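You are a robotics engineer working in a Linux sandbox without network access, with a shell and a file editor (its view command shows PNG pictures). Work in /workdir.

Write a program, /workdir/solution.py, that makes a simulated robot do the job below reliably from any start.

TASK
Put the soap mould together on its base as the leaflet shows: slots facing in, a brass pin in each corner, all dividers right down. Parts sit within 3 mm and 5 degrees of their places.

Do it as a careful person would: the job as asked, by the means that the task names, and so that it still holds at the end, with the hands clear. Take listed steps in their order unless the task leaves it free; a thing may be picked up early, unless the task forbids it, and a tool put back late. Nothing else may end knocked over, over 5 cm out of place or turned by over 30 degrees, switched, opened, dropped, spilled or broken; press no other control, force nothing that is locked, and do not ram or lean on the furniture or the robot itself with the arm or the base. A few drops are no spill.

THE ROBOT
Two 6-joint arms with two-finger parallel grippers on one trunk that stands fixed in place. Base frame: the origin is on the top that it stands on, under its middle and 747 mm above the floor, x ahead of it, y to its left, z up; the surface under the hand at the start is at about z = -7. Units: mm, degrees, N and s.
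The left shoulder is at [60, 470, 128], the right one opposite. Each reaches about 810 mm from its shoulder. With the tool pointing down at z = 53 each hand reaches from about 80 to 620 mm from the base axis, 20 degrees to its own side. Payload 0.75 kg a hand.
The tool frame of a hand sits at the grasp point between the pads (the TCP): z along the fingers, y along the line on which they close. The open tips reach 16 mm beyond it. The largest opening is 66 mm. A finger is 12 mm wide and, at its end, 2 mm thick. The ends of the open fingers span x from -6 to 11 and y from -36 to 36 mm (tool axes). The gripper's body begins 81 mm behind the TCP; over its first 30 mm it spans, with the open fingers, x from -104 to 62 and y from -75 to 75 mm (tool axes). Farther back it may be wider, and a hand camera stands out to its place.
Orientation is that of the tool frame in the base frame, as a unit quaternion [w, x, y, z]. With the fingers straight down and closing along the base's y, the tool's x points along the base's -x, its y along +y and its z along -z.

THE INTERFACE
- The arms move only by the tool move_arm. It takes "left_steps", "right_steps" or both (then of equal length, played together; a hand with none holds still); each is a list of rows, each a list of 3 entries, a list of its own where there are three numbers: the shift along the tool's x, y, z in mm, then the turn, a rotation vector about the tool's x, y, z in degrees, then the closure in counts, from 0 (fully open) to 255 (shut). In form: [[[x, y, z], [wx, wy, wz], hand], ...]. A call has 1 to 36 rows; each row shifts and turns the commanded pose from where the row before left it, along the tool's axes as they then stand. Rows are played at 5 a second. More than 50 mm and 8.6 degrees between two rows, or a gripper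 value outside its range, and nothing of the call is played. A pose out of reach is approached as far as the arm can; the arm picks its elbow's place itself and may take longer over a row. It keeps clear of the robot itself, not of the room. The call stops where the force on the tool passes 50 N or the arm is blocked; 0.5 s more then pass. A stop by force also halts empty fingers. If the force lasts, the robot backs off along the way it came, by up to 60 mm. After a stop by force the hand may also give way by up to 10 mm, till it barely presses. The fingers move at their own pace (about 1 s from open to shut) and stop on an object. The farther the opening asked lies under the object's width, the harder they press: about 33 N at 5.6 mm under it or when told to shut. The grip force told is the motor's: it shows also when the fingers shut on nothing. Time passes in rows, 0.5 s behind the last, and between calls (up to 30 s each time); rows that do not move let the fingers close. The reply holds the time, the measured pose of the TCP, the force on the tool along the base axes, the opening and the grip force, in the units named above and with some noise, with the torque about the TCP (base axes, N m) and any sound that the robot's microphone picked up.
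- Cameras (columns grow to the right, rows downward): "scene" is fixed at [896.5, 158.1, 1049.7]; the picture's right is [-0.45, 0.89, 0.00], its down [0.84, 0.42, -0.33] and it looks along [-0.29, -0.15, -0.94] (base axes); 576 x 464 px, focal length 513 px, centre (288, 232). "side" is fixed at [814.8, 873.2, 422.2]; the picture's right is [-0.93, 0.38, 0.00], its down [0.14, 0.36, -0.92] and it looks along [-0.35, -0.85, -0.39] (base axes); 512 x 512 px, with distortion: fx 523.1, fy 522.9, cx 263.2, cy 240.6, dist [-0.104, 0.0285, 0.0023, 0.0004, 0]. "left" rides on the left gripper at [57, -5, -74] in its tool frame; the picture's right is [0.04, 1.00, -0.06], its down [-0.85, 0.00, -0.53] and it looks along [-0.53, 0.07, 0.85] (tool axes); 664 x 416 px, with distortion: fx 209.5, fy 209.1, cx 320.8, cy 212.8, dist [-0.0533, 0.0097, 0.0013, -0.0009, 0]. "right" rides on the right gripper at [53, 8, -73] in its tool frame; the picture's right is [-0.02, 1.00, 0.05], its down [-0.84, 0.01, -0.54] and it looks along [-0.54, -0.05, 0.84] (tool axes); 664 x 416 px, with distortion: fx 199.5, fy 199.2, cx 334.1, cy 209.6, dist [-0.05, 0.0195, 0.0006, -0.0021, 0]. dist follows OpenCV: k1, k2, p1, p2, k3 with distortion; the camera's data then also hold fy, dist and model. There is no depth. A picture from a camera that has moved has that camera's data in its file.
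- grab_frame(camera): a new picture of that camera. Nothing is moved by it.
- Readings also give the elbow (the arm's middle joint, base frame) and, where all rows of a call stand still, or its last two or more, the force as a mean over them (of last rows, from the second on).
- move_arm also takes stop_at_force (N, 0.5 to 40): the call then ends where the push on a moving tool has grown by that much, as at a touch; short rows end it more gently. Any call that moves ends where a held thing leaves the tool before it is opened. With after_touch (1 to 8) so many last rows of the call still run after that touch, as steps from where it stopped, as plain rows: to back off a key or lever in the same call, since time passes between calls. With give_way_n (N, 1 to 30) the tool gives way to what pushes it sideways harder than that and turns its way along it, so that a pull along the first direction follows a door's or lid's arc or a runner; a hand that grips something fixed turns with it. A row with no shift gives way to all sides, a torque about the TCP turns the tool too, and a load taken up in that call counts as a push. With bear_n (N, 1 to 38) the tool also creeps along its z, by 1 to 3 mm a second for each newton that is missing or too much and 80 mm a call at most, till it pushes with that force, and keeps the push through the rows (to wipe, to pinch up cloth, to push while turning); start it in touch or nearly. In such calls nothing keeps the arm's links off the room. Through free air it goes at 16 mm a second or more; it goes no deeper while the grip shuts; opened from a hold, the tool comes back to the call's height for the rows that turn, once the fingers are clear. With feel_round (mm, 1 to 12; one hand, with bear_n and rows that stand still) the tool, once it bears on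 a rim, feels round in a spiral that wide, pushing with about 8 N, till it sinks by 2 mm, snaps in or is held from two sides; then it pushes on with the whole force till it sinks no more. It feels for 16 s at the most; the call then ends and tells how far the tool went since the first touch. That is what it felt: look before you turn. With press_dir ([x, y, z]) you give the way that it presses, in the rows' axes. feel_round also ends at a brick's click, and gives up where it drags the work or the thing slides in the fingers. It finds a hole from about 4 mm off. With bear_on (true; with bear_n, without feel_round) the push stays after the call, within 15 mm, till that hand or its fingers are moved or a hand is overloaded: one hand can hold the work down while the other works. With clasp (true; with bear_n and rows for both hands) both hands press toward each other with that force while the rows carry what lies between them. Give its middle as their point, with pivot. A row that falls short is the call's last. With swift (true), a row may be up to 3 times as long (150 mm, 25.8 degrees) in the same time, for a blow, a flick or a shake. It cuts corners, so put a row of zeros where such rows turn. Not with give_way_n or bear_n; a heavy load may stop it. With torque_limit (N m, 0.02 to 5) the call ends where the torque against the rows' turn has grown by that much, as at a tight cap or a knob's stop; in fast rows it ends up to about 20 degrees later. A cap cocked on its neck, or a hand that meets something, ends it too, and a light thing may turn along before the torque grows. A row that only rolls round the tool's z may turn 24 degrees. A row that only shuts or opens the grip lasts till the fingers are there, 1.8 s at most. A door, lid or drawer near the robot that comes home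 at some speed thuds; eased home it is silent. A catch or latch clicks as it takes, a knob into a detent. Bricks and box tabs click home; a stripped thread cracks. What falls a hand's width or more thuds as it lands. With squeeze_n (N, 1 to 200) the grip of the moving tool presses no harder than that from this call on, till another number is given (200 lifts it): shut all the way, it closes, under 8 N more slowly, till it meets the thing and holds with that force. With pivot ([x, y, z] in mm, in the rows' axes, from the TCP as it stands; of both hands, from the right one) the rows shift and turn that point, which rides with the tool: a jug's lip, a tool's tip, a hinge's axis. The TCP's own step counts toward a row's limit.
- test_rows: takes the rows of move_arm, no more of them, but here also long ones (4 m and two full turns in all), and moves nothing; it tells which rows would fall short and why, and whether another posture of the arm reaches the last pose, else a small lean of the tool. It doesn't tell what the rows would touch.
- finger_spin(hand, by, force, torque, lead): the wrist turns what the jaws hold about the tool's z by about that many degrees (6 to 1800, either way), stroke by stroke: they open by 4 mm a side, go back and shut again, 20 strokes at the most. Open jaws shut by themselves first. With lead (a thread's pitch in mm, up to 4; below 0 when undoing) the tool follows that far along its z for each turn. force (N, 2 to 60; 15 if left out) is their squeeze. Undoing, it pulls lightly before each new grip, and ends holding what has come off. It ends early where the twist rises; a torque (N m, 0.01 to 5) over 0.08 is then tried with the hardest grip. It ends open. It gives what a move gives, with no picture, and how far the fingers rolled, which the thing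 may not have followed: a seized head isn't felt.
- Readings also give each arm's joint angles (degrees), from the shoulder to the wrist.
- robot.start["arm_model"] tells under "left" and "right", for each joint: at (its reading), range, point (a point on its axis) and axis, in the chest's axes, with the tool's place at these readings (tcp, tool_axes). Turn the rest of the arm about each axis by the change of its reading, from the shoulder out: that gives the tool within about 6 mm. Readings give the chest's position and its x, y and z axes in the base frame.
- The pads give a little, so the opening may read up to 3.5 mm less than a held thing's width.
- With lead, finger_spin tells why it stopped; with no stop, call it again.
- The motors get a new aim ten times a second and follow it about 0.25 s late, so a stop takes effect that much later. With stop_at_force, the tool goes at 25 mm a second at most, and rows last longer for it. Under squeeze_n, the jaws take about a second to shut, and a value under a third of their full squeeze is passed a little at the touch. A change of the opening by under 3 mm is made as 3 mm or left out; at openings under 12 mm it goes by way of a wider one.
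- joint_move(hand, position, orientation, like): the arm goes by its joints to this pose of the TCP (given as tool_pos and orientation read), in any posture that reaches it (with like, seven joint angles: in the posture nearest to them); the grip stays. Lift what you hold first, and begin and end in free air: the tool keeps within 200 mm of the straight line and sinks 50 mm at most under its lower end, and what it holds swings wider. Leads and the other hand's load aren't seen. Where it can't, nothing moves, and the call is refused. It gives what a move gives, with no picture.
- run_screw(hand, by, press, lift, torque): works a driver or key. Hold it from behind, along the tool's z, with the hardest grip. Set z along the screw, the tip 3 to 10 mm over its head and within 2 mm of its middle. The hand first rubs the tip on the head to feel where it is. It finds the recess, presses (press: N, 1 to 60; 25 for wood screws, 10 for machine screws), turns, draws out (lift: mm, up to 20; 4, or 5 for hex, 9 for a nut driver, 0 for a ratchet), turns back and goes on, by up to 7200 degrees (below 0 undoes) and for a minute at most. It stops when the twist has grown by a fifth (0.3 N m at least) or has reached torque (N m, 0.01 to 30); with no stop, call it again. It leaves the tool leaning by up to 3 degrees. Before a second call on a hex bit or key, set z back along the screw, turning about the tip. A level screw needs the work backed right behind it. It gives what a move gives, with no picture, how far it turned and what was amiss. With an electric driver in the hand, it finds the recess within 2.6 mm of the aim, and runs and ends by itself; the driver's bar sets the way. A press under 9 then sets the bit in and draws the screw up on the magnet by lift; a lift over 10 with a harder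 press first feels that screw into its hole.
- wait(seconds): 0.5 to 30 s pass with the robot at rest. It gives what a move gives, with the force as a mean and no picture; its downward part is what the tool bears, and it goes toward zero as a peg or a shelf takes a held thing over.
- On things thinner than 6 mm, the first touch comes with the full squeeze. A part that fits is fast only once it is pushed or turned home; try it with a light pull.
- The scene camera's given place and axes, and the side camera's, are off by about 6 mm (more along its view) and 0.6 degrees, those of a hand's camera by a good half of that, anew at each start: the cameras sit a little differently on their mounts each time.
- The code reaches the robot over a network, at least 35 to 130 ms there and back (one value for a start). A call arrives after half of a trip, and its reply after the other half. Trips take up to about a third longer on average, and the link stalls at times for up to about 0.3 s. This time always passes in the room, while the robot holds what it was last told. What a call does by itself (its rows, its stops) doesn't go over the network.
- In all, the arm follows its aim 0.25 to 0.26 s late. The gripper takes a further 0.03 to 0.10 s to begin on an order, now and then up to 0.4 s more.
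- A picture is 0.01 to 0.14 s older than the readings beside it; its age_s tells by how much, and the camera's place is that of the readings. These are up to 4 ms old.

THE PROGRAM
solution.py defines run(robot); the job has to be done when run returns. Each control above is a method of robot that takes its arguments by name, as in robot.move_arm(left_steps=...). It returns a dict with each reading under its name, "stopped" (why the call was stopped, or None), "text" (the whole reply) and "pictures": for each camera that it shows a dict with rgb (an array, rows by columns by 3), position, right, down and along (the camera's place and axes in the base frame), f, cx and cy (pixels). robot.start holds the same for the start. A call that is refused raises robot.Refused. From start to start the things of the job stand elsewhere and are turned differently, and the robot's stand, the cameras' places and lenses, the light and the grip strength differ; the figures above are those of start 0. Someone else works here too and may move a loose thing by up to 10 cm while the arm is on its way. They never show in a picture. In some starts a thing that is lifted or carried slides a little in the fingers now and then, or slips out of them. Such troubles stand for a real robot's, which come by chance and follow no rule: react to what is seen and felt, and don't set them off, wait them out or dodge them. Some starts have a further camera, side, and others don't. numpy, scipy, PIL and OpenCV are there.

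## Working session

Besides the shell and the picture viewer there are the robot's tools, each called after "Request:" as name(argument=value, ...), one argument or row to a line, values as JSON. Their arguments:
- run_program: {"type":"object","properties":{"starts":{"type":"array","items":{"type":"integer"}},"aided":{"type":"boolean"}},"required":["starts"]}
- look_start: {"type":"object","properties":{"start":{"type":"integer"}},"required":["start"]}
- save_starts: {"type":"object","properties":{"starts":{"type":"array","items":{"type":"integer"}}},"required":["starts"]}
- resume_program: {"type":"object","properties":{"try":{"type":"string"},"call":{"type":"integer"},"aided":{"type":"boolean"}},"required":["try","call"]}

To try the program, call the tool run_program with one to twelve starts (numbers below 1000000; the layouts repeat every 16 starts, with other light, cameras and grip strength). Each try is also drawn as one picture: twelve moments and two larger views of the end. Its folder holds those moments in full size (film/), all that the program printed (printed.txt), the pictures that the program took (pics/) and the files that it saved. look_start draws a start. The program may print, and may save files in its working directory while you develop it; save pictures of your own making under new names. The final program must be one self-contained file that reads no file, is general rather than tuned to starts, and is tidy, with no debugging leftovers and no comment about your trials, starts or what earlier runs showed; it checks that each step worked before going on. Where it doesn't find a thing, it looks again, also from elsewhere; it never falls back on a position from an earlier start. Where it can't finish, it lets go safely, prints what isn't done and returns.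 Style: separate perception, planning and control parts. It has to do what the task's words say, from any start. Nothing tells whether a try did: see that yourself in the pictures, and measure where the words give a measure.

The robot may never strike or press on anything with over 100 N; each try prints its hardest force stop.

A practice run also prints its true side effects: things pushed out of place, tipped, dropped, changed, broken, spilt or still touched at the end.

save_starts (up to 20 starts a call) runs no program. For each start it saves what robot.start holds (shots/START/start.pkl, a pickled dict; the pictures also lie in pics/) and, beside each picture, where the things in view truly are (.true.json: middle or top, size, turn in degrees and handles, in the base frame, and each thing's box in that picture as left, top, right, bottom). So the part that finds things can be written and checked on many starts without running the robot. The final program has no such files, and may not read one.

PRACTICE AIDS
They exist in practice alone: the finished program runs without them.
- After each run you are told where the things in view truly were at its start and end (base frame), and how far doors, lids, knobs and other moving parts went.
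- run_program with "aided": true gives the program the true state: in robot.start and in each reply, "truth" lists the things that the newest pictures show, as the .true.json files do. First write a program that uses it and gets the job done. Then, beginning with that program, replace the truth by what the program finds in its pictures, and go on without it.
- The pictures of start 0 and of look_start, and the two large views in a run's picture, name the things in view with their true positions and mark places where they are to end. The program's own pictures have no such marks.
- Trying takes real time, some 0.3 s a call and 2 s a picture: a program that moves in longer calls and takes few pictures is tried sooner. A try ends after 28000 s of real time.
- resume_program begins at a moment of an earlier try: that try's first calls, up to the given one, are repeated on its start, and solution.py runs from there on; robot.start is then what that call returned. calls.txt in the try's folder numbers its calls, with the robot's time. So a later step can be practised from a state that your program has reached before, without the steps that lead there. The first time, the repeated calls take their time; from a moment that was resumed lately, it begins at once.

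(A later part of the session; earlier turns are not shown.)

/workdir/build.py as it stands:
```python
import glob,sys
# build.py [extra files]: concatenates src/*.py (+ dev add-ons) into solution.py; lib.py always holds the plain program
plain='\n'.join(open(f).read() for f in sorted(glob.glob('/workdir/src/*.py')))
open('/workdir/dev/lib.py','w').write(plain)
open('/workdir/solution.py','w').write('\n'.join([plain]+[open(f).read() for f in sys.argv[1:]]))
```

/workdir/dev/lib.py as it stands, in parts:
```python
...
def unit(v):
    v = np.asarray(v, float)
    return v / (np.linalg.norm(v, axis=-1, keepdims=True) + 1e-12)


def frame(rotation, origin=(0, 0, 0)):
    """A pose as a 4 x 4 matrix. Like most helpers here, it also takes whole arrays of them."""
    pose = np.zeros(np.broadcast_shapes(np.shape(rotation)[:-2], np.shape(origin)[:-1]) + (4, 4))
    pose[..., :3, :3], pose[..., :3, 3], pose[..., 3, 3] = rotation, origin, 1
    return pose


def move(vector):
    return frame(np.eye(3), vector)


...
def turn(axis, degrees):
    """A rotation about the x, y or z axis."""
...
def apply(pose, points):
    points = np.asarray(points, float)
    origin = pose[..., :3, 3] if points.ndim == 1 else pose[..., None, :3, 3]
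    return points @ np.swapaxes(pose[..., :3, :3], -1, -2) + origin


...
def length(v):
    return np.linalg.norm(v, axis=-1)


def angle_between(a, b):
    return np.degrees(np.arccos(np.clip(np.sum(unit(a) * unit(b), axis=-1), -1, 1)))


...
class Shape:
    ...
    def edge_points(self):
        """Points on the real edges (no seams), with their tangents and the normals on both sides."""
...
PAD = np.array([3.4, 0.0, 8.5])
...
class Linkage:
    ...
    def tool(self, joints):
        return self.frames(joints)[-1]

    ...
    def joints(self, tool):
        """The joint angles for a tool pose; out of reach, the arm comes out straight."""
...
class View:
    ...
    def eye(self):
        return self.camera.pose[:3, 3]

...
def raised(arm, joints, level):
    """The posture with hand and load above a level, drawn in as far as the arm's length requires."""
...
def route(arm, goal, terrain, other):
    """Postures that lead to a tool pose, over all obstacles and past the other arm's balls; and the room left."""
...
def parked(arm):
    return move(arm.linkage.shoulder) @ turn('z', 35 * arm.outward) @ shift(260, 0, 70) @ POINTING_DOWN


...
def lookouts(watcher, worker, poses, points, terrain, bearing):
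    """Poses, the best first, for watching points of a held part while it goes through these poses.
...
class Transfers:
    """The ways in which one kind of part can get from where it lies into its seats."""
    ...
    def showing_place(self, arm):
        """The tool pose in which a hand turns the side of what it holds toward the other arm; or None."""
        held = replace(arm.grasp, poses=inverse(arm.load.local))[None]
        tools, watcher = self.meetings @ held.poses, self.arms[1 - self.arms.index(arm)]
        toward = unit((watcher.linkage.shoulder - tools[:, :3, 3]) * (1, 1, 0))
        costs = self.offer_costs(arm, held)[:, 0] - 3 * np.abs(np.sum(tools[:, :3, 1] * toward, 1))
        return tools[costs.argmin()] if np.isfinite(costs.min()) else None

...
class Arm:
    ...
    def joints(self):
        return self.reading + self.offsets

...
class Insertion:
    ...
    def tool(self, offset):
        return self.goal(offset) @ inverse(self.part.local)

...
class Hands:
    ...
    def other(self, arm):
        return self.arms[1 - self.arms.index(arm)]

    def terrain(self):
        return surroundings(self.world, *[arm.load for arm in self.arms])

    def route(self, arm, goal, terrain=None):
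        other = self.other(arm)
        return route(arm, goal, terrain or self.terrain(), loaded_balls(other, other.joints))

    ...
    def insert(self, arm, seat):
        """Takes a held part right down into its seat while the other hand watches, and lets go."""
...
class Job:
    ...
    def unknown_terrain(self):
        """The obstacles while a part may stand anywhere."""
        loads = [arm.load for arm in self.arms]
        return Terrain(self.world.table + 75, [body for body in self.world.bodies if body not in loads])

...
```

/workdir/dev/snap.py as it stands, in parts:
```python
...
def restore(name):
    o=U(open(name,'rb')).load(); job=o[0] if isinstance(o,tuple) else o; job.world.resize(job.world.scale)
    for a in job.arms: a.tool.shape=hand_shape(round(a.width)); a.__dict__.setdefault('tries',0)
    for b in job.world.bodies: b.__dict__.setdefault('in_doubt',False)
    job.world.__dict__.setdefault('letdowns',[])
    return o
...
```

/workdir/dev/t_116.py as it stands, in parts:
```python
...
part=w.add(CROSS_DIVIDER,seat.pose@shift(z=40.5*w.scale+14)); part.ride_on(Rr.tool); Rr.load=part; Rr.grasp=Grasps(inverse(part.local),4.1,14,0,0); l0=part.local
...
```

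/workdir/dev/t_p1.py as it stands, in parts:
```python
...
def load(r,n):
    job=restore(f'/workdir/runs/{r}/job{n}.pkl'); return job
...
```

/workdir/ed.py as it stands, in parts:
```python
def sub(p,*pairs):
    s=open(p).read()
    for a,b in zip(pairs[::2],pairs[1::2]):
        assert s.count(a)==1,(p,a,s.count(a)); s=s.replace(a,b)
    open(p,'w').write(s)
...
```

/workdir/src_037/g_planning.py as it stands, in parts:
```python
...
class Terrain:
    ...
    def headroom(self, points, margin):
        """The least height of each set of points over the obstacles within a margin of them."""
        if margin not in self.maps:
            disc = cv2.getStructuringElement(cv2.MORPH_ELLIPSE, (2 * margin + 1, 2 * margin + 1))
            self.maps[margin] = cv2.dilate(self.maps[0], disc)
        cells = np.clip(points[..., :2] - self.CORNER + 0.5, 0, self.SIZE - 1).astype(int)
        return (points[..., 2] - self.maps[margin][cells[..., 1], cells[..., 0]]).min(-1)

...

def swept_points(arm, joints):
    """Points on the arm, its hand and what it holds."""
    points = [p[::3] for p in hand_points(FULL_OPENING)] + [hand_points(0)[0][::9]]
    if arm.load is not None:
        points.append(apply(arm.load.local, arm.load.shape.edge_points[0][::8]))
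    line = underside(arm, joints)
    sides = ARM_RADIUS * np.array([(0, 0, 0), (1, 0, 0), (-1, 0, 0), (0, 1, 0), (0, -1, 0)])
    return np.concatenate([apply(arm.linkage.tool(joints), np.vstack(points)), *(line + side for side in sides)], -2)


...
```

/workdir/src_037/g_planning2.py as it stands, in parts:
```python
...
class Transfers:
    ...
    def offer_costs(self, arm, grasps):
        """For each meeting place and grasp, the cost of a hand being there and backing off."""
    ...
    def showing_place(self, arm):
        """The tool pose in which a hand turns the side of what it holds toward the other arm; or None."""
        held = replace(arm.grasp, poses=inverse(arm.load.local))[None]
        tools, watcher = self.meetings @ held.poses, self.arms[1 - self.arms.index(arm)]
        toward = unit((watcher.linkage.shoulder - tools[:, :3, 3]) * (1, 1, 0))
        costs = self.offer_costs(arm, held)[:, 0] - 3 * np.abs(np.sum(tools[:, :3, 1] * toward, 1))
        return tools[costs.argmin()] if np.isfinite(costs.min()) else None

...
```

```bash
cd /workdir; cat src/h_control.py src/h_control2.py
```

```text
# ======================================================================================================
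# Control
# ======================================================================================================


class Arm:
    """One arm, steered joint by joint so that the joints' sag and friction can be made up for."""

    FRICTION = np.array([0.15, 0.51, 0.18, 0.14, 0.17, 0.2])
    ENDS = np.array([(-173, -101, 21, -174, 0, -174), (173, 69, 175, 174, 125, 174)])
    STIFFNESS = np.array([2.0, 2.6, 4.5, 1.0, 2.4, 1.0]) * 1000

    def __init__(self, robot, side):
        self.robot, self.side = robot, side
        self.outward = 1 if side == 'left' else -1
        self.linkage = Linkage(robot.start['chest position'] + SHOULDERS[int(side == 'right')])
        self.root = Node('correction by sight', np.eye(4))
        self.tool = Node('hand', np.eye(4), parent=self.root)
        self.offsets, self.opening = np.zeros(6), FULL_OPENING
        self.load = self.grasp = None
        self.read(robot.start)
        self.given_mount = self.mount = inverse(self.tool.pose) @ camera_pose(robot.start['pictures'][side])
        self.drift, self.way = np.zeros(6), np.zeros(6)
        self.command = self.aim(self.reading, 0)
        self.long_moves = self.tries = 0

    @property
    def joints(self):
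        return self.reading + self.offsets

    def aim(self, reading, way):
        """The command under which the joints, turning this way, come to rest at a reading."""
        frames = self.linkage.frames(reading)
        upper, fore, hand = np.diff([frames[k][:3, 3] @ frames[0][:3, 0] for k in (0, 2, 3, 5)]) / 1000
        lever = np.cross(frames[5][:3, 3] - frames[3][:3, 3], -UP) / 1000
        sag = np.array([0, 3.8 * upper + 2.8 * fore + 0.3 * hand, 1.5 * fore + 0.9 * hand,
                        1.8 * lever @ frames[3][:3, 2], 0.65 * lever @ frames[4][:3, 1], 0])
        return reading + self.drift - sag + way * (self.FRICTION + 0.4 * np.abs(sag))

    def read(self, reply):
        rotation = Rotation.from_quat(np.roll(reply[f'{self.side}_orientation'], -1)).as_matrix()
        pose = frame(rotation, reply[f'{self.side}_tool_pos'])
        told = np.delete(reply[f'{self.side}_joint angles'], 2) * np.where([1, 0, 0, 1, 0, 1], -self.outward, 1)
        rough = self.linkage.tool(told)
        miss = np.r_[pose[:3, 3] - rough[:3, 3], to_twist(pose @ inverse(rough))[3:]]
        system = np.vstack([self.linkage.jacobian(told), 1.5 * np.eye(6)])
        self.reading = told + np.linalg.lstsq(system, np.r_[miss, np.zeros(6)], rcond=None)[0]
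        self.width = reply[f'{self.side}_width']
        self.tool.local, self.tool.shape = self.linkage.tool(self.joints), hand_shape(round(self.width))

    def calibrate(self, offsets, mount):
        self.offsets, self.mount = offsets, mount
        self.tool.local = self.linkage.tool(self.joints)

    def posture(self, poses):
        return self.linkage.joints(inverse(self.root.pose) @ poses)

    def leeway(self, joints):
        """How far the joint that is nearest to its end can still turn."""
        return np.minimum(joints - self.offsets - self.ENDS[0], self.ENDS[1] - joints + self.offsets).min(-1)

    def play(self, commands, **options):
        """Sends joint commands as rows of tool steps."""
        closure = round(255 * (1 - self.opening / FULL_OPENING))
        rows = []
        for start, end in itertools.pairwise([self.command, *commands]):
            for count in itertools.count(2):
                poses = self.linkage.tool(np.linspace(start, end, count))
                steps = to_twist(inverse(poses[:-1]) @ poses[1:])
                if length(steps[:, :3]).max() < 49 and length(steps[:, 3:]).max() < 8.4:
                    break
            rows += [[step[:3], step[3:], closure] for step in steps.tolist()]
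        self.command = commands[-1]
        for first in range(0, len(rows), 36):
            try:
                reply = self.robot.move_arm(**{f'{self.side}_steps': rows[first:first + 36]}, **options)
                self.read(reply)
                stopped = reply['stopped']
            except self.robot.Refused as refusal:
                stopped = refusal
            if stopped:
                self.command, self.long_moves = self.aim(self.reading, 0), 0
                raise Trouble(f'the {self.side} arm stopped: {stopped}')

    def follow(self, path, learning=0.35):
        """Runs along joint angles, one set a row, and learns from where the joints end up."""
        commands, driven, reached = [self.command], np.zeros(6, bool), self.reading
        for target in np.asarray(path) - self.offsets:
            going = np.abs(target - reached) > 0.02
            way = np.where(going, np.sign(target - reached), self.way)
            if len(commands) == 1 and (way != self.way).any():
                commands.append(np.where(way != self.way, self.aim(reached, 0.7 * way), self.command))
            self.way, driven, reached = way, driven | going, np.where(going, target, reached)
            commands.append(np.where(going, self.aim(target, way), commands[-1]))
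        self.play(commands[1:])
        self.drift = self.drift + learning * driven * (self.command - self.aim(self.reading, self.way))

    def surprise(self):
        """How far the command is from the one that the readings call for, and the worst of that in the main joints."""
        excess = self.command + self.drift - self.aim(self.reading, self.way)
        return excess, np.abs(excess[[0, 1, 2, 4]]).max()

    def travel(self, corners):
        """A long move through joint postures. The drift of the command is reckoned out afterwards."""
        path, self.root.pose = [], np.eye(4)
        for start, end in itertools.pairwise([self.joints, *corners]):
            step = to_twist(inverse(self.linkage.tool(start)) @ self.linkage.tool(end))
            rows = max(length(step[:3]) / 32, length(step[3:]) / 6.5, np.abs(end - start).max() / 7.5)
            path += list(np.linspace(start, end, int(rows + 1.95))[1:])
        if path:
            before = path[-2] if len(path) > 1 else self.joints
            self.follow(path[:-1] + [before + share * (path[-1] - before) for share in (0.6, 0.9, 1)], 0)
        if len(path) > 3:
            if self.surprise()[1] > 0.6:
                self.follow(path[-1] - np.outer([0.6, 0.3, 0.1, 0, 0], self.way), 0)
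            excess, worst = self.surprise()
            self.long_moves = 1 if worst > 0.9 else self.long_moves + 1
            self.command = self.command - excess / min(self.long_moves, 8)
            self.drift = 0.4 * self.surprise()[0]

    def slide(self, pose, pace=10.0, free=True):
        """A straight move of so many mm a row, ending gently."""
        step = to_twist(inverse(self.tool.pose) @ pose)
        rows = int(max(length(step[:3]), 3 * length(step[3:])) / pace) + 1
        shares = np.r_[np.arange(1, rows), rows - 0.25, rows] / rows
        path = self.posture(between(self.tool.pose, pose, shares))
        if np.abs(np.diff([self.joints, *path], axis=0)).max() > 25 or self.leeway(path[-1]) < 0:
            raise Trouble(f'the {self.side} arm cannot go straight there')
        self.follow(path, 0.35 * free)

    def rise(self, height):
        """Goes straight up, as far as the arm's reach allows."""
        poses = shift(z=np.arange(height, 0, -5)) @ self.tool.pose
        path = self.posture(poses)
        fine = (np.abs(path - self.joints).max(1) < 50) & (self.leeway(path) > 0.1)
        if fine.any():
            self.slide(poses[fine][0], 8, False)

    def haul(self, poses):
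        """Pulls something heavy along a path, making up for the lag that it causes."""
        drift, path = self.drift, self.posture(poses)
        self.follow(np.vstack([np.linspace(a, b, 4)[1:] for a, b in itertools.pairwise([self.joints, *path])]), 0.7)
        if 3 < self.miss(poses[-1]) < 30:
            self.follow(path[[-1, -1]], 0)
        self.drift = drift
        self.relax()

    def miss(self, pose):
        step = to_twist(inverse(self.tool.pose) @ pose)
        return max(length(step[:3]), 2 * length(step[3:]))

    def settle(self, pose, tolerance=0.9):
        """Goes to a pose in free air and corrects until it is there."""
        for _ in range(4):
            if self.miss(pose) < tolerance:
                break
            self.slide(pose)

    def press(self, forces):
        """Bears on what the tool touches with one force after the other, a row each. The last one stays."""
        torques = np.degrees(np.asarray(forces, float) @ self.linkage.jacobian(self.joints)[:3])
        self.play([self.aim(self.reading, np.clip(8 * twist, -1, 1)) + twist for twist in torques / self.STIFFNESS])

    def relax(self):
        self.way = np.zeros(6)
        self.play([self.aim(self.reading, 0)])

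    def grip(self, opening, squeeze=200):
        rows = 2 + int(abs(opening - self.width) / 13)
        self.opening = opening
        self.play([self.command] * rows, squeeze_n=squeeze)

    def holds(self, width):
        return max(width - 3.5, 0.3 * width) < self.width < width + 3

    def take(self, part, grasp):
        """Shuts the fingers on a part, which centres it between the pads."""
        self.grip(0)
        if not self.holds(grasp.widths):
            self.grip(opening_for(max(grasp.widths, self.width), 8))
            raise Trouble(f'the {part.kind} is not between the fingers')
        part.ride_on(self.tool)
        part.local = from_twist(to_twist(part.local @ grasp.poses) * (1, 0, 1, 0, 1, 0)) @ inverse(grasp.poses)
        self.load, self.grasp, self.tries = part, grasp, 0

    def check_load(self):
        if not self.holds(self.grasp.widths):
            raise Trouble(f'the {self.load.kind} has slipped out')

    def let_go(self, slack=8):
        if self.load is not None and self.load.parent is self.tool:
            self.load.ride_on(None)
        self.load = self.grasp = None
        self.grip(opening_for(self.width + 1, slack))

# Half the length of what has to fit between two guides, and how far the part is slid to and fro to get it in.
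CLOSE_FIT = {SHORT_WALL: (65.6, 2.1, 1.3), LONG_DIVIDER: (116.2, 0.5, 0.5), CROSS_DIVIDER: (69.4, 0.8, 0.8)}
# Heights over the seat, and how far outward a wall keeps there to pass the liner and the other walls.
OUTWARD = {LONG_WALL: ((1, 3), (0.5, 1.6)), SHORT_WALL: ((1, 3, 10, 17), (0.5, 1.6, 1.6, 4))}
# The offsets at which a seat is tried, one after the other, and the sides to which a push sways.
FEELING = np.array([(0, 0), (0, 0), (0, 1.4), (0, -1.4), (0, 0), (1.4, 0), (-1.4, 0), (1.6, 1.6),
                    (0, 0), (-1.6, -1.6), (-1.6, 1.6), (1.6, -1.6)])
ROCKING = np.array([(0, 0), (0, -1), (1, 0), (0, 1), (-1, 0), (0, -1), (0, 1), (0, 0)])


def rocking_push(force, axes):
    """Forces that bear down while they sway to all sides, and end in a light push."""
    forces = np.c_[ROCKING * (1.5 + force / 5), [-force] * (len(ROCKING) - 1) + [-3]]
    return np.repeat(forces, 2, 0) @ axes[:3, :3].T


class Insertion:
    """Takes one held part into its seat: lined up by sight, and lowered by feel."""

    def __init__(self, arm, seat, watch):
        self.arm, self.seat, self.watch = arm, seat, watch
        self.part, self.height = arm.load, ENTRY[seat.kind] * seat.world.scale
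        self.bias, self.lead = np.zeros(2), np.zeros(2)
        self.held = self.square = self.part.local
        self.arrival = self.tool(shift(0, -8 * (seat.kind == SHORT_WALL), self.height + 14))

    @property
    def level(self):
        return self.seat.relative(self.part)[2, 3]

    def goal(self, offset):
        """The part's pose at an offset from its seat. Near the mouth it goes by the guides."""
        middle = self.seat.mating_pose() if offset[2, 3] > self.height - 15 else self.seat.pose
        outward = np.interp(offset[2, 3], *OUTWARD[self.seat.kind]) if self.seat.kind in WALLS else 0
        return middle @ shift(y=-outward) @ offset

    def tool(self, offset):
        return self.goal(offset) @ inverse(self.part.local)

    def stray(self, offset):
        """Where the two ends of the part's foot are, seen from where they should be."""
        feet = self.seat.ends * (1, 0, 0)
        return apply(inverse(self.goal(offset)) @ self.part.pose, feet) - feet

    def is_at(self, offset, tolerance):
        return length(self.stray(offset) * (1, 1, 0.35)).max() < tolerance

    def steady(self):
        """Takes back half of a pin's seeming lean toward a pad. It shows badly, so that errors in it would add up."""
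        pad = inverse(self.square) @ move(PAD)
        change = to_twist(move(-PAD) @ self.part.local @ pad)
        self.part.local = move(PAD) @ from_twist(change * (1, 0.5, 1, 0.5, 1, 0.5)) @ inverse(pad)

    def look(self, arrived=False):
        self.arm.check_load()
        if arrived:
            self.square = self.part.local
        elif self.seat.kind == PIN:
            self.steady()
        deep = self.level < self.height / 3
        self.watch(in_seat(self.part) if deep else in_grip(self.arm, 1.3 * GRIP_SPREAD), arrived)

    def line_up(self, offset):
        self.bias = np.zeros(2)
        for _ in range(4):
            if angle_between(self.held[:3, 2], self.part.local[:3, 2]) > 12:
                raise Trouble(f'the {self.part.kind} has turned in the fingers')
            for _ in range(4):
                if not self.is_at(offset, 0.8):
                    self.arm.slide(self.tool(offset), 6)
            self.look()
            if self.is_at(offset, 1.2):
                return
        if not self.is_at(offset, 4):
            raise Trouble(f'the {self.part.kind} cannot be lined up')

    def step(self, offset, pace=2.5):
        """A short move that may end in touch, aimed off by how the last ones strayed."""
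        self.arm.slide(self.tool(shift(*self.bias) @ offset), pace, False)
        self.bias = 0.7 * self.bias - 0.55 * self.stray(offset).mean(0)[:2].clip(-2, 2)

    def lower(self, aside, bottom, patience):
        """Goes down in short steps; tells whether the part kept up to within so many mm."""
        for level in np.linspace(self.level, bottom, max(0, int((self.level - bottom) / 6)) + 2)[1:]:
            self.step(shift(*aside, level), 4)
            if self.level > level + patience:
                return False
        return True

    def enter(self, aside, end):
        """One try at getting the part into its seat, a close fit with one end first; tells whether it is in."""
        x, y = aside + self.lead
        if self.seat.kind in CLOSE_FIT:
            half, back, forth = CLOSE_FIT[self.seat.kind]
            tilt = turn('y', end * np.degrees(3.2 / half))
            back, x = x / 2 - back * end, x / 2 + forth * end
            self.line_up(shift(back, y, self.height + 7) @ tilt)
            self.step(shift(back, y, self.height) @ tilt)
            for _ in range(2):
                if not self.is_at(shift(x, y, self.height) @ tilt, 1.0):
                    self.step(shift(x, y, self.height) @ tilt)
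        else:
            self.line_up(shift(x, y, self.height + 4))
        self.step(shift(x, y, self.height - 4))
        self.lead = (self.lead - 0.6 * self.stray(shift(*aside, self.level)).mean(0)[:2]).clip(-2, 2)
        depth = max(self.height - 13, -2)
        if not self.lower(aside / 2, depth, 5) and depth > 0:
            return False
        self.look()
        beside, above, _ = self.seat.misfit(self.part)
        return beside < 7 and above < max(depth + 6.5, 12)

    def astray(self):
        """How far the worse end of a divider is to one side of its slot, and which end that is."""
        ends = self.stray(shift(z=self.level))[:, 1] * (self.seat.kind in DIVIDERS)
        return max(zip(ends, (-1, 1)), key=lambda end: abs(end[0]))

    def ease(self, count):
        """Draws a caught part up a little. A divider is also swept across, for an end beside its slot to find it."""
        offset = shift(z=self.level + 7 + count)
        if self.seat.kind in DIVIDERS:
            aside, end = self.astray()
            sweep = (2 + count) * (-np.sign(aside) if count % 2 or abs(aside) > 2 else (-1) ** (count // 2))
            offset = offset @ shift(y=sweep) @ turn('z', 25 * sweep * end / SLABS[self.seat.kind][0])
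        self.arm.slide(self.tool(offset), 3, False)
        self.bias = np.zeros(2)
        self.step(shift(z=self.level))
        self.look()

    def work_down(self):
        """Lowers an entered part, easing it wherever it catches; tells whether it got near the bottom.

        A divider that catches may be wedging the walls apart, so at first it is rather entered anew.
        """
        near, asides = 9 if self.seat.kind in WALLS else 6, FEELING[:7]
        if self.seat.kind in DIVIDERS:
            asides = np.zeros((1 if self.seat.tries < 3 else 7, 2))
        for count, aside in enumerate(asides):
            if count:
                self.ease(count)
            if self.level > max(self.height - 3, near):
                return False
            if self.lower(aside, -3, 4.5 + count) or (self.level < near and abs(self.astray()[0]) < 2 + count / 4):
                return True
        return False

    def scrape(self):
        """Slides a wall that stands on the rim or on the liner across into its groove."""
        for force in (3, 4, 5):
            above, inward = self.seat.misfit(self.part).above, self.seat.relative(self.part)[1, 3]
            if above > 2.2:
                push = self.seat.pose[:3, :3] @ (0, force if above - inward > ENTRY[LONG_WALL] else -force, -2)
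                self.arm.press(np.outer([0.5, 0.8, 1, 1, 1, 0.4], push))
                self.look()

    def press_home(self):
        """Presses harder and harder; tells whether the part went down."""
        for force in (4, 9, 16):
            self.arm.press(rocking_push(force, self.seat.pose))
            self.look()
            if self.seat.misfit(self.part).above < 1 + force / 16:
                return True
            if self.seat.kind in WALLS:
                self.scrape()
        return self.seat.misfit(self.part).above < (2.5 if self.seat.kind in WALLS else 7)

    def run(self):
        self.look(True)
        for end in (1, -1, 1, -1):
            aside = FEELING[self.seat.tries % len(FEELING)]
            self.seat.tries += 1
            self.arm.tries += 1
            if self.enter(aside, end) and self.work_down() and self.press_home():
                return
            self.arm.rise(max(self.height + 8 - self.level, 3))
            self.look()
        raise Trouble(f'the {self.part.kind} does not go in')
```

```bash
cd /workdir; cat src/f_world2.py; cat dev/t_show.py; ls dev | tr '\n' ' '; ls runs | tr '\n' ' '
```

```text
ARM_SPREAD = np.array([1.8, 1.8, 1.8, 0.4, 0.4, 0.4])
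GRIP_SPREAD = np.array([1.5, 0.4, 1.5, 1.0, 2.5, 0.7])
WRENCHED = np.array([1.5, 0.6, 1.5, 6.0, 1.25, 5.6])
PLAY = np.array([0.6, 0.4, 0.15, 0.7, 0.08, 0.2])
SLIP_SPREAD = np.array([4.0, 0.4, 4.0, 1.0, 5.0, 0.7])
SHOVES = np.array([(x, y, 0, 0, 0, 0) for x in range(-80, 81, 40) for y in range(-80, 81, 40)])


def on_table(body, shift_spread, turn_spread, tilt_spread=0.01):
    """The freedom of a thing that rests on something level."""
    rise_spread = 0.01 + 0.4 * tilt_spread
    return Freedom(body, (shift_spread, shift_spread, rise_spread, tilt_spread, tilt_spread, turn_spread),
                   move(body.centre))


def at_rest(part, spread):
    return leaning(part, spread) or on_table(part, spread, spread * (2 if part.kind == PIN else 0.7), spread / 2)


def tipping(arm):
    """The unit twist along which a held part can tip between the fingers: only a divider held by its edges can."""
    return np.r_[0, 0, 0, arm.load.local[:3, 0]] * (arm.load.kind in DIVIDERS and arm.grasp.widths > EDGEWISE)


def in_grip(arm, spread=GRIP_SPREAD):
    return Freedom(arm.load, spread + 8 * np.abs(tipping(arm)), arm.tool.pose @ move(PAD))


def slips(arm, well_seen):
    """Twists by which a held part may have turned between the pads or, where it is well seen, have slid far."""
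    part, sliding = arm.load, well_seen and arm.load.kind != PIN
    depth, angle = combinations((0, 13, -13) if sliding and part.in_doubt else [0], (0, 10, 20, 32, 45, 60, 78))
    twists = np.vstack([np.c_[depth, angle] @ np.eye(6)[[2, 4]], np.outer([15, 30], tipping(arm)),
                        np.outer([14, 28, 45], np.r_[part.local[:3, 0], 0, 0, 0]) * sliding])
    return np.unique(np.vstack([twists, -twists]), axis=0)


def in_place(seat):
    """The play that a part has about its seat."""
    part = seat.occupant
    freedom = Freedom(part, PLAY, part.pose)
    twist = to_twist(seat.relative(part))
    freedom.restart(part.local @ inverse(seat.relative(part)))
    freedom.set(twist.clip(-2 * PLAY, 2 * PLAY))
    return freedom


def in_seat(part):
    """The freedom of a part deep in its seat. Of a pin or divider mainly the top shows, but it is kept upright."""
    if part.kind in WALLS:
        return Freedom(part, (1, 0.7, 1.5, 1, 1.5, 0.7))
    top, axis = move(apply(part.pose, 0.9 * part.shape.high * UP)), part.pose[:3, 2 if part.kind == PIN else 1]
    part.pose = top @ align(axis, UP if part.kind == PIN else unit(axis * (1, 1, 0))) @ inverse(top) @ part.pose
    spread = (1, 1, 1.5, 0.1, 0.1, 0.1) if part.kind == PIN else (1, 0.7, 1.5, 0.15, 1.5, 0.7)
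    return Freedom(part, spread, top @ frame(part.pose[:3, :3]))


Sighting = namedtuple('Sighting', 'subject anchors outlines')


class Eyes:
    """Takes pictures and brings the world's model into line with them."""

    def __init__(self, robot, world, arms):
        self.robot, self.world, self.arms = robot, world, arms
        self.overhead = Node('camera', camera_pose(robot.start['pictures']['scene']))

    def forget(self):
        """Drops all that has been made out so far."""
        self.world.table, self.world.bodies = USUAL_TABLE, []
        self.overhead.pose = camera_pose(self.robot.start['pictures']['scene'])
        for arm in self.arms:
            arm.calibrate(np.zeros(6), arm.given_mount)

    def picture(self, camera):
        return self.robot.grab_frame(camera=camera)['pictures'][camera]

    def scene(self):
        return View(self.picture('scene'), self.overhead)

    def of(self, arm):
        return HandView(self.picture(arm.side), arm)

    def outlines(self, views, wanted):
        return [Outline(view, self.world.bodies + [arm.tool for arm in self.arms if arm is not view.arm], wanted, 3)
                for view in views]

    def watch(self, arms, anchors, subject, others=(), arrived=False):
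        """Places the hands by the anchors and fits the freedoms; gives the evidence for subject and anchors."""
        def fit():
            for widths in ((2.5, 1.8), (1.2, 0.9, 0.7)):
                drawn = self.outlines(views, anchors + [body])
                refine(drawn, [subject, *roots, *others], widths)
            return drawn

        body, believed, views = subject.node, subject.node.local, [self.of(arm) for arm in arms]
        roots = [Freedom(arm.root, ARM_SPREAD * (1 if arrived else 0.4), arm.tool.pose) for arm in arms]
        if arrived:
            for outline, root in zip(self.outlines(views, anchors), roots):
                search([outline], root, 16)
                refine([outline], [root], (2, 1.5))
        search(self.outlines(views, [body]), subject, 20)
        outlines = fit()
        holder = next((arm for arm in self.arms if body.parent is arm.tool), None)
        convincing = 0.42 + 0.25 * body.in_doubt if len(arms) > 1 else 0.42 * (body.kind != PIN)
        if holder and evidence(outlines, body) < convincing:
            jumps = slips(holder, arrived and len(arms) > 1)
            relocate(lambda: self.outlines(views, [body]), in_grip(holder, SLIP_SPREAD), jumps, 0.65 - 0.1 * len(arms))
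            subject.restart(body.local)
            outlines = fit()
        if holder and len(arms) == 1 and evidence(outlines, body) < 0.2:
            body.local = believed
        anchored = [o.support()[np.isin(o.owner, [o.bodies.index(body) for body in anchors])] for o in outlines]
        return Sighting(evidence(outlines, body), np.concatenate(anchored + [[0]]).mean(), outlines)

    def register(self, view):
        """Places one picture's camera by the known things in it."""
        camera = Freedom(view.camera, ARM_SPREAD)
        refine([Outline(view, self.world.bodies, self.world.stands + self.world.of_kind(*SLABS))], [camera],
               (3, 2, 1.5, 1))

    def find_leaflet(self, view):
        merit, pose = leaflet_pose(Scan(view, [arm.tool for arm in self.arms if arm is not view.arm]), self.world.table)
        if merit > 0.6:
            self.world.bodies = [body for body in self.world.bodies if body.kind != LEAFLET]
            self.world.add(LEAFLET, pose)

    def find_stands(self, view):
        """Looks for the leaflet, the base and the boards in one picture; tells whether all are known now."""
        world = self.world
        if not world.of_kind(LEAFLET):
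            self.find_leaflet(view)
        if not world.of_kind(BASE):
            world.resize(rough_scale([view], world.table))
        for kind in filter(world.missing, (BASE, PIN_BOARD, WALL_BOARD)):
            find_stand(kind, view, world)
        return all(map(world.of_kind, THICKNESS))

    def clarity(self, scene):
        """How well a picture bears out the base and each of the boards."""
        return np.array([evidence(self.outlines([scene], [stand]), stand) for stand in self.world.stands])

    def follow_stands(self, scene):
        """Finds the base and the boards anew; gives those that have been moved."""
        moved = []
        for stand in self.world.stands:
            before, group = stand.centre, [body for body in self.world.bodies if body.follows(stand)]
            draw = partial(self.outlines, [scene], group)
            if evidence(draw(), stand) < 0.7:
                relocate(draw, on_table(stand, 18, 5), SHOVES)
            if length(stand.centre - before) > 5:
                stand.alarms = 0
                moved.append(stand)
        return moved

    def inspect(self, views, part, freedom=None):
        """Fits a part to new pictures and gives the evidence for it, which is full if none is near enough to tell."""
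        rest = [body for body in self.world.bodies if body is not part]
        close = [view for view in best_views(views, rest, part, 5) if length(view.eye - part.centre) < 450]
        return examine(views, rest, part, freedom) if close else 1.0

    def review(self, views):
        """Checks the known parts against new pictures, forgets those that are gone and looks for what is missing."""
        seated = self.world.mould[1:]
        unfastened = seated if all(part.kind in WALLS for part in seated) else []
        for part in self.world.of_kind(*SEATS):
            if part.parent is None:
                gone = self.inspect(views, part) < 0.3
            else:
                gone = part in unfastened and self.inspect(views, part, in_seat(part)) < 0.26
            if gone:
                self.world.forget(part)
        self.find_missing(views)
        for part in self.world.mould[1:]:
            part.ride_on(self.world.base)

    def find_missing(self, views):
        for thorough, kinds in itertools.product((False, True), (WALLS, DIVIDERS)):
            find(kinds, views, self.world, thorough)
        find([PIN], views, self.world)
from snap import *
import re,time
for run in sorted(glob.glob('/workdir/runs/03[0-6]_start*')+glob.glob('/workdir/runs/029*')):
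    if not os.path.exists(run+'/log.txt'): continue
    L=open(run+'/log.txt').read().split('\n')
    for i,l in enumerate(L):
        if ' SHOW ' in l:
            m=next((re.search(r' o(\d\d\d) ev (\S+) \S+ d (\[.*?\])',x) for x in L[i:i+6] if ' ev ' in x and ' o' in x),None)
            if not m: continue
            job,arms,anchors,subject,a,k,calls=replay(run,int(m[1])); l0=subject.node.local; t=time.process_time()
            r=job.eyes.watch(arms,anchors,subject,*a,**k); b=subject.node
            print(run[14:],m[1],b.kind[:5],'old',m[2],m[3],'new %.2f'%r[0],to_twist(inverse(subject.offset)@inverse(l0)@b.local@subject.offset).round().astype(int),'%.0fs'%(time.process_time()-t))
__pycache__ at.py chk.py cmp_reg.py colstats.py fitctl.py fitctl2.py fitfinger.py fitgeo.py fitgeo2.py fitkin.py kin.py lib.py old ortho.py ov.py ovg.py pics.py pincases.py plot.py pshapes.py reg_list.txt replay.py resume.txt show.sh snap.py st_div.py st_enter.py st_pin.py st_watch.py sum.sh sv.py t1.py t2.py t_116.py t_116b.py t_116c.py t_60.py t_60b.py t_98.py t_98b.py t_b61.py t_blk.py t_blk2.py t_bloom.py t_brass.py t_cal.py t_cal2.py t_cal3.py t_cand.py t_cd.py t_chain.py t_clip.py t_cnt.py t_ctl.py t_dry.py t_end.py t_fall.py t_fd.py t_find.py t_fol.py t_fric.py t_fric2.py t_fric3.py t_fs.py t_fs2.py t_fs3.py t_fv.py t_gh.py t_gr.py t_gs.py t_leaf.py t_leaf2.py t_lean.py t_loop.py t_lw.py t_mask.py t_mem.py t_np.py t_nu.py t_nu2.py t_p1.py t_p2.py t_p3.py t_p4.py t_p5.py t_p6.py t_p7.py t_parts.py t_pin.py t_pin9.py t_pinpick.py t_pinreach.py t_pinshow.py t_reach.py t_reg.py t_rw.py t_seated.py t_self.py t_show.py t_st.py t_stands.py t_sv.py t_top.py t_trunk.py t_unr.py t_w56.py t_walls.py t_way.py trace_body.py truth.py util.py z_ctl.py z_drop.py z_lean.py z_lean2.py z_probe.py z_survey.py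 z_trace.py zoom.py 002_start3 003_start0 004_start0 005_start0 008_start0 008_start15 008_start3 009_start3 009_start30 009_start4 009_start9 010_start3 010_start4 010_start9 011_start3 012_start3 013_start3 013_start9 014_start16 014_start17 014_start18 014_start20 014_start21 014_start22 014_start23 014_start24 014_start25 014_start26 014_start28 014_start30 015_start16 015_start18 015_start20 015_start23 016_start16 016_start17 016_start18 016_start19 016_start20 016_start21 016_start23 016_start25 016_start26 016_start27 017_start20 018_start20 019_start20 020_start18 020_start19 020_start22 020_start24 020_start25 020_start26 020_start27 020_start29 020_start31 020_start36 021_start19 021_start24 021_start27 021_start29 022_start16 022_start17 022_start18 022_start20 022_start21 022_start22 022_start24 022_start25 022_start26 022_start27 022_start28 022_start30 023_start16 023_start17 023_start18 023_start20 023_start21 023_start22 023_start25 023_start26 024_start17 025_start33 025_start35 025_start39 025_start40 025_start43 025_start44 025_start47 025_start62 026_start32 026_start34 026_start37 026_start38 026_start41 026_start42 026_start45 026_start59 027_start48 027_start50 027_start53 027_start54 027_start57 027_start58 027_start61 027_start75 028_start49 028_start52 028_start55 028_start60 028_start63 028_start66 028_start69 028_start91 029_start16 029_start19 029_start23 029_start24 029_start28 029_start31 030_start51 030_start56 030_start65 030_start68 030_start71 030_start73 030_start82 031_start107 031_start67 031_start70 031_start74 031_start76 031_start77 031_start78 031_start79 031_start85 032_start101 032_start80 032_start81 032_start84 032_start86 032_start87 032_start89 032_start93 032_start98 034_start100 034_start103 034_start105 034_start109 034_start114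 034_start117 034_start90 034_start99 036_start114 036_start117 036_start72 036_start92 036_start94 036_start95 036_start96 036_start99 037_start116 037_start118 037_start119 037_start121 037_start123 037_start125 037_start130 037_start133 
```

```bash
cd /workdir; cat > /tmp/e1.py <<'EOF'
import sys; sys.path.insert(0,'/workdir')
from ed import sub
sub('src/g_planning.py',
'''def swept_points(arm, joints):
''','''def load_points(part):
    """Points on a held part, in the tool's frame. One whose lie is in doubt may have turned either way."""
    turns = move(PAD) @ turn('y', np.linspace(-48, 48, 5) if part.in_doubt else [0]) @ move(-PAD)
    return np.vstack(apply(turns @ part.local, part.shape.edge_points[0][::8]))


def swept_points(arm, joints):
''',
'''        points.append(apply(arm.load.local, arm.load.shape.edge_points[0][::8]))
''','''        points.append(load_points(arm.load))
''')
sub('src/g_planning2.py',
'''        costs = self.offer_costs(arm, held)[:, 0] - 3 * np.abs(np.sum(tools[:, :3, 1] * toward, 1))
''','''        room = np.minimum(self.skyline.headroom(apply(tools, load_points(arm.load)), 15), 20)
        costs = self.offer_costs(arm, held)[:, 0] - 3 * np.abs(np.sum(tools[:, :3, 1] * toward, 1)) - room / 40
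''')
EOF
python /tmp/e1.py; python build.py; cat dev/snap.py; cat dev/t_116c.py; grep -n "in_doubt" src/*.py
```

```text
# load snapshots offline: from snap import *; job,arms,anchors,subject,a,k,calls=restore(path)
import sys,pickle,glob,json,os; sys.path.insert(0,'/workdir/dev')
import lib; from lib import *
np.set_printoptions(precision=1,suppress=True,linewidth=250,floatmode='fixed')
sys._classes=vars(lib)
class U(pickle.Unpickler):
    def persistent_load(s,i): return None
def restore(name):
    o=U(open(name,'rb')).load(); job=o[0] if isinstance(o,tuple) else o; job.world.resize(job.world.scale)
    for a in job.arms: a.tool.shape=hand_shape(round(a.width)); a.__dict__.setdefault('tries',0)
    for b in job.world.bodies: b.__dict__.setdefault('in_doubt',False)
    job.world.__dict__.setdefault('letdowns',[])
    return o
_idx={}
def picture(run,call,cam=None):
    """the picture that call number `call` (1-based) took"""
    if run not in _idx:
        grabs=[int(l.split()[0]) for l in open(run+'/calls.txt') if 'grab_frame' in l]
        fs=sorted([f for f in glob.glob(run+'/pics/*.png') if not os.path.basename(f).startswith('000_')],key=lambda f:int(os.path.basename(f).split('_')[0]))
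        _idx[run]=dict(zip(grabs[len(grabs)-len(fs):],fs))
    f=_idx[run][call]; d=json.load(open(f[:-4]+'.json')); d['rgb']=cv2.imread(f)[...,::-1].copy(); assert cam is None or cam in f,(f,cam); return d
def replay(run,n):
    job,arms,anchors,subject,a,k,calls=o=restore(f'{run}/s{n:03d}.pkl'); q=iter(range(calls+1,calls+9))
    job.eyes.picture=lambda cam:picture(run,next(q),cam)
    return o
def draw(o,sc=2):
    v=o.view; im=cv2.resize(v.rgb[...,::-1].astype(np.uint8),None,fx=sc,fy=sc,interpolation=cv2.INTER_CUBIC)
    if len(o):
        sp=o.support(); px,_=o.update()
        for p,s in zip(px,sp): cv2.circle(im,tuple(((p+.5)*sc*16-8).astype(int).tolist()),16,(0,255,0) if s>.5 else (255,0,255),-1,cv2.LINE_AA,4)
    return im
def around(im,c,r,sc): 
    im=cv2.copyMakeBorder(im,r*sc,r*sc,r*sc,r*sc,0); x,y=np.clip((np.asarray(c)*sc).astype(int),0,np.array(im.shape[1::-1])-2*r*sc); return im[y:y+2*r*sc,x:x+2*r*sc].copy()
def sheet(ims,cols,out='/workdir/v/a.png'):
    ims=list(ims)
    while len(ims)%cols: ims.append(ims[0]*0)
    cv2.imwrite(out,np.vstack([np.hstack(ims[i:i+cols]) for i in range(0,len(ims),cols)]))
def looks(pattern,runs='016'):
    """(run, n) of the looks that follow log lines matching the pattern"""
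    import re
    for run in sorted(glob.glob(f'/workdir/runs/{runs}_start*')):
        on=False
        for l in open(run+'/log.txt'):
            m=re.search(r' o(\d\d\d) ev',l)
            if m and on: yield run,int(m[1])
            elif not m and '. aim' not in l: on=bool(re.search(pattern,l))
def pic(f): d=json.load(open(f[:-4]+'.json')); d['rgb']=cv2.imread(f)[...,::-1].copy(); return d
def jobs(run): return sorted(glob.glob(f'{run}/job*.pkl'),key=lambda p:int(p.split('job')[-1][:-4]))
def scenes(run): return sorted([f for f in glob.glob(run+'/pics/*scene.png') if '/000_' not in f],key=lambda f:int(os.path.basename(f).split('_')[0]))
from t_116 import *
p789=w.base.pose; w.base.pose=shift(432.9-437.1,16+8.8)@p789
vs=setup(803,804); part.local=l0; part.in_doubt=True
low=lambda:apply(part.pose,part.shape.corners)[apply(part.pose,part.shape.corners)[:,2].argmin()]
print('believed low',low(),'pad',apply(Rr.tool.pose,PAD),'tops: wall',w.base.pose[2,3]+46*w.scale,'tab',w.base.pose[2,3]+64.5*w.scale)
r=j.eyes.watch([Rr,L],w.mould,in_grip(Rr,1.5*GRIP_SPREAD),arrived=True); print(r[:2],to_twist(move(-PAD)@part.local@inverse(l0)@move(PAD)),'low',low())
pts=apply(part.pose,part.shape.edge_points[0]); print(sorted((round(b.shape.distance(apply(inverse(b.pose),pts)).min(),1),b.kind) for b in w.mould)[:3])
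src/f_world.py:16:        self.failed_picks, self.given_up, self.alarms, self.moves, self.in_doubt = [], [], 0, 0, False
src/f_world2.py:33:    depth, angle = combinations((0, 13, -13) if sliding and part.in_doubt else [0], (0, 10, 20, 32, 45, 60, 78))
src/f_world2.py:106:        convincing = 0.42 + 0.25 * body.in_doubt if len(arms) > 1 else 0.42 * (body.kind != PIN)
src/g_planning.py:91:    turns = move(PAD) @ turn('y', np.linspace(-48, 48, 5) if part.in_doubt else [0]) @ move(-PAD)
src/i_skills.py:73:        part.in_doubt = length(to_twist(inverse(before) @ part.local)[3:]) > 8
src/j_job.py:163:        part.in_doubt = False
src/j_job.py:191:                self.focus, arm.load.in_doubt = arm.load.centre, True
src/j_job.py:206:        if holder and holder.load.in_doubt:
```

```bash
cd /workdir/dev; export OMP_NUM_THREADS=1 OPENBLAS_NUM_THREADS=1; cat > t_show2.py <<'EOF'
from snap import *
import re,time,random
random.seed(1)
cases=[]
for run in sorted(glob.glob('/workdir/runs/03[0-6]_start*')):
    if not os.path.exists(run+'/log.txt'): continue
    cases+=[f for f in glob.glob(run+'/s[0-9][0-9][0-9].pkl')]
random.shuffle(cases); n=0; seen=Counter()
for f in cases:
    job,arms,anchors,subject,a,k,calls=restore(f)
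    b=subject.node
    if len(arms)!=1 or anchors!=[b] or arms[0].load is not b: continue
    if seen[b.kind]>=8: continue
    seen[b.kind]+=1
    arm=arms[0]; w=job.world; oth=job.hands.other(arm)
    tr=Transfers(b.kind,w,job.arms); out=[]
    j0,r0=arm.reading.copy(),arm.tool.local
    for doubt in (False,True):
        arm.reading,arm.tool.local=j0,r0
        b.in_doubt=doubt; t=tr.showing_place(arm)
        if t is None: out.append('none'); continue
        c,room=job.hands.route(arm,t)
        pk=arm.linkage.tool(raised(arm, arm.linkage.joints(parked(arm)), w.table + 110)); c2,room2=job.hands.route(arm,pk,job.unknown_terrain())
        dx=length((arm.linkage.tool(c[0])-arm.tool.pose)[:2,3]); dx2=length((arm.linkage.tool(c2[0])-arm.tool.pose)[:2,3])
        arm.root.pose=np.eye(4); arm.reading=c[-1]-arm.offsets; arm.tool.local=arm.linkage.tool(arm.joints)
        toward = unit((oth.linkage.shoulder - t[:3, 3]) * (1, 1, 0))
        lo=lookouts(oth,arm,[b.pose],np.array([b.shape.low,b.shape.high]),job.hands.terrain(),0)
        ok=next((x for x in lo[:12] if job.hands.route(oth,x)[1]>20),None)
        e=(ok@oth.mount)[:3,3]-b.centre if ok is not None else np.ones(3)*np.nan
        out.append('z%3.0f face%.2f room%4.0f dx%3.0f park%4.0f dx%3.0f eye%4.0f %3.0f°'%(t[2,3],abs(t[:3,1]@toward),room,dx,room2,dx2,length(e),min(angle_between(e,t[:3,1]),angle_between(-e,t[:3,1]))))
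    print(f[14:-4],b.kind[:7],' | '.join(out),flush=True)
    if sum(seen.values())>=40: break
EOF
timeout 550 python t_show2.py
```

```text
Traceback (most recent call last):
  File "/workdir/dev/t_show2.py", line 20, in <module>
    b.in_doubt=doubt; t=tr.showing_place(arm)
                        ~~~~~~~~~~~~~~~~^^^^^
  File "/workdir/dev/lib.py", line 2025, in showing_place
    held = replace(arm.grasp, poses=inverse(arm.load.local))[None]
           ~~~~~~~^^^^^^^^^^^^^^^^^^^^^^^^^^^^^^^^^^^^^^^^^^
AttributeError: 'Grasps' object has no attribute 'slacks'
```

```bash
cd /workdir/dev; export OMP_NUM_THREADS=1 OPENBLAS_NUM_THREADS=1; sed -i "s/    arm=arms\[0\]; w=job.world/    arm=arms[0]; g=arm.grasp; arm.grasp=Grasps(g.poses,g.widths,np.float64(8),g.costs,g.seating); w=job.world/" t_show2.py; timeout 570 python t_show2.py
```

```text
030_start51/s136 cross d z185 face1.00 room  48 dx  2 park 106 dx  2 eye 157  41° | z235 face1.00 room  67 dx  0 park 108 dx  0 eye 157  41°
036_start117/s005 cross d z241 face1.00 room  53 dx  0 park  92 dx  0 eye 157  41° | z241 face1.00 room  50 dx  0 park  90 dx  0 eye 157  41°
030_start65/s079 pin z205 face1.00 room  43 dx  1 park  50 dx  1 eye 197  40° | z205 face1.00 room  45 dx  0 park  46 dx  0 eye 197  40°
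030_start56/s103 pin z253 face1.00 room 139 dx  1 park  76 dx  1 eye 197  40° | z253 face1.00 room 118 dx  0 park  50 dx  0 eye 197  40°
030_start51/s007 long wa z172 face0.97 room  63 dx  1 park  39 dx  1 eye 155  30° | z222 face0.97 room  55 dx  0 park  88 dx 31 eye 155  30°
031_start74/s129 cross d z190 face1.00 room  48 dx  1 park  93 dx  1 eye 157  41° | z240 face1.00 room  75 dx  0 park  93 dx  0 eye 157  41°
030_start71/s086 pin z219 face0.93 room  32 dx  1 park  62 dx  1 eye 157  60° | z219 face0.93 room  32 dx  0 park  56 dx  0 eye 157  60°
036_start92/s036 short w z228 face0.99 room  39 dx  0 park  94 dx  0 eye 157  41° | z228 face0.99 room  37 dx  0 park  94 dx  0 eye 157  41°
034_start100/s014 long wa z226 face1.00 room  54 dx  1 park 106 dx  1 eye 155  30° | z226 face1.00 room  49 dx  0 park 104 dx  0 eye 155  30°
034_start103/s019 long wa z183 face1.00 room  39 dx  1 park  29 dx  1 eye 157  41° | z202 face1.00 room  63 dx  0 park  97 dx  0 eye 155  30°
036_start114/s068 pin z201 face1.00 room  31 dx  1 park  38 dx  1 eye 157  41° | z201 face1.00 room  35 dx  0 park  30 dx  0 eye 157  41°
034_start90/s111 cross d z191 face1.00 room  48 dx  1 park  98 dx  1 eye 197  40° | z241 face1.00 room  77 dx  0 park  98 dx  0 eye 197  40°
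031_start74/s066 pin z198 face1.00 room  61 dx  2 park  55 dx  2 eye 157  41° | z198 face1.00 room  61 dx  0 park  51 dx  0 eye 157  41°
030_start56/s114 long di z230 face0.98 room  46 dx  2 park  96 dx  2 eye 157  41° | z200 face0.96 room  40 dx  0 park  93 dx  0 eye 157  41°
036_start72/s076 pin z179 face1.00 room  32 dx  1 park 102 dx  1 eye 157  41° | z179 face1.00 room  31 dx  0 park 102 dx  0 eye 157  41°
034_start117/s004 cross d z241 face1.00 room  56 dx  0 park  92 dx  0 eye 157  41° | z241 face1.00 room  51 dx  0 park  90 dx  0 eye 157  41°
034_start114/s029 short w z225 face1.00 room  56 dx  2 park  97 dx  2 eye 155  30° | z225 face1.00 room  41 dx  0 park  96 dx  0 eye 155  30°
036_start96/s115 cross d z217 face1.00 room  31 dx  1 park  31 dx  1 eye 157  41° | z217 face1.00 room  45 dx  0 park  79 dx  0 eye 157  41°
031_start67/s058 pin z191 face1.00 room  39 dx  1 park 102 dx  1 eye 157  41° | z191 face1.00 room  39 dx  0 park 102 dx  0 eye 157  41°
034_start109/s152 cross d z203 face1.00 room  28 dx  1 park  44 dx  1 eye 157  41° | z203 face1.00 room  29 dx  0 park  74 dx  7 eye 157  41°
031_start77/s123 cross d z193 face1.00 room  52 dx  2 park  98 dx  2 eye 157  41° | z243 face1.00 room  47 dx  0 park  98 dx  0 eye 157  41°
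036_start117/s059 pin z199 face1.00 room  51 dx  1 park  46 dx  1 eye 157  41° | z199 face1.00 room  27 dx  0 park  62 dx  0 eye 157  41°
031_start78/s033 short w z173 face1.00 room  73 dx  1 park  71 dx  1 eye 157  41° | z223 face0.99 room  30 dx  0 park  31 dx  0 eye 157  41°
034_start100/s031 short w z220 face1.00 room  42 dx  1 park 100 dx  1 eye 155  30° | z220 face1.00 room  51 dx  0 park  97 dx  0 eye 155  30°
030_start71/s028 short w z229 face0.96 room  34 dx  1 park  89 dx  1 eye 157  41° | z229 face0.96 room  48 dx  0 park  87 dx  0 eye 157  41°
036_start99/s049 short w z172 face0.97 room  63 dx  1 park  63 dx  1 eye 155  30° | z222 face0.97 room  29 dx  0 park  27 dx  0 eye 155  30°
036_start117/s029 short w z175 face1.00 room  32 dx  1 park  91 dx  1 eye 157  41° | z225 face1.00 room  58 dx  0 park  88 dx  0 eye 157  41°
030_start71/s016 long wa z228 face0.97 room  42 dx  0 park  97 dx  0 eye 155  30° | z228 face0.97 room  42 dx  0 park  95 dx  0 eye 155  30°
036_start99/s023 long wa z173 face0.97 room  10 dx 22 park  76 dx 19 eye 195  29° | z223 face0.97 room  83 dx 73 park  84 dx 13 eye 155  30°
031_start77/s006 long wa z231 face1.00 room  55 dx  2 park 101 dx  2 eye 157  41° | z231 face1.00 room  50 dx  0 park  99 dx  0 eye 157  41°
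034_start99/s097 long di z175 face0.98 room  56 dx  1 park  29 dx  1 eye 197  40° | z194 face0.99 room  66 dx  0 park  99 dx  0 eye 155  30°
031_start78/s022 long wa z174 face0.98 room  26 dx  1 park  26 dx  1 eye 157  41° | z194 face0.98 room  30 dx  0 park  94 dx  0 eye 155  30°
036_start72/s006 long wa z228 face0.98 room  54 dx  1 park  85 dx  1 eye 157  41° | z197 face1.00 room  82 dx  0 park 104 dx  0 eye 157  41°
031_start78/s088 long di z175 face0.97 room  42 dx  1 park  32 dx  1 eye 197  48° | z225 face0.97 room  34 dx  0 park  37 dx 14 eye 197  48°
034_start99/s042 short w z171 face1.00 room  35 dx  1 park  96 dx  1 eye 197  40° | z221 face1.00 room  37 dx  0 park 106 dx  0 eye 155  30°
030_start82/s095 long di z232 face1.00 room  51 dx  2 park  94 dx  2 eye 157  41° | z232 face1.00 room  63 dx  0 park  90 dx 17 eye 157  41°
030_start71/s102 long di z231 face0.98 room  29 dx  1 park  27 dx  1 eye 197  40° | z271 face1.00 room  27 dx  0 park  91 dx  0 eye 157  41°
034_start103/s094 long di z231 face0.98 room  41 dx  1 park  35 dx  1 eye 197  40° | z200 face0.97 room  28 dx 23 park  85 dx 19 eye 307  39°
031_start70/s112 long di z227 face1.00 room  27 dx  1 park 107 dx  1 eye 197  40° | z227 face1.00 room  30 dx  0 park 107 dx  0 eye 197  40°
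036_start95/s084 long di z174 face0.98 room  35 dx  2 park  94 dx  2 eye 197  40° | z191 face0.97 room  29 dx  0 park 108 dx  0 eye 195  29°
```

```bash
cd /workdir; export OMP_NUM_THREADS=1 OPENBLAS_NUM_THREADS=1; python build.py; python /tmp/unused.py; awk 'length>120' solution.py; wc solution.py; grep -n "open(\|pickle\|imwrite\|truth\|print(" solution.py; mkdir -p src_038; cp src/*.py src_038/; df -h /workdir | tail -1
```

```text
arg seen_from eye
spacing2 236 # The places of the parts on the base, as x, y, z 
  3240  19081 160999 solution.py
3214:                print(f'Looking again: {trouble}.')
3238:        print(f'Giving up: {trouble}.')
3240:    print('Not done: ' + '; '.join(job.undone()) if job.undone() else 'The mould is assembled.')
/dev/vda        252G   21G   61G  26% /
```

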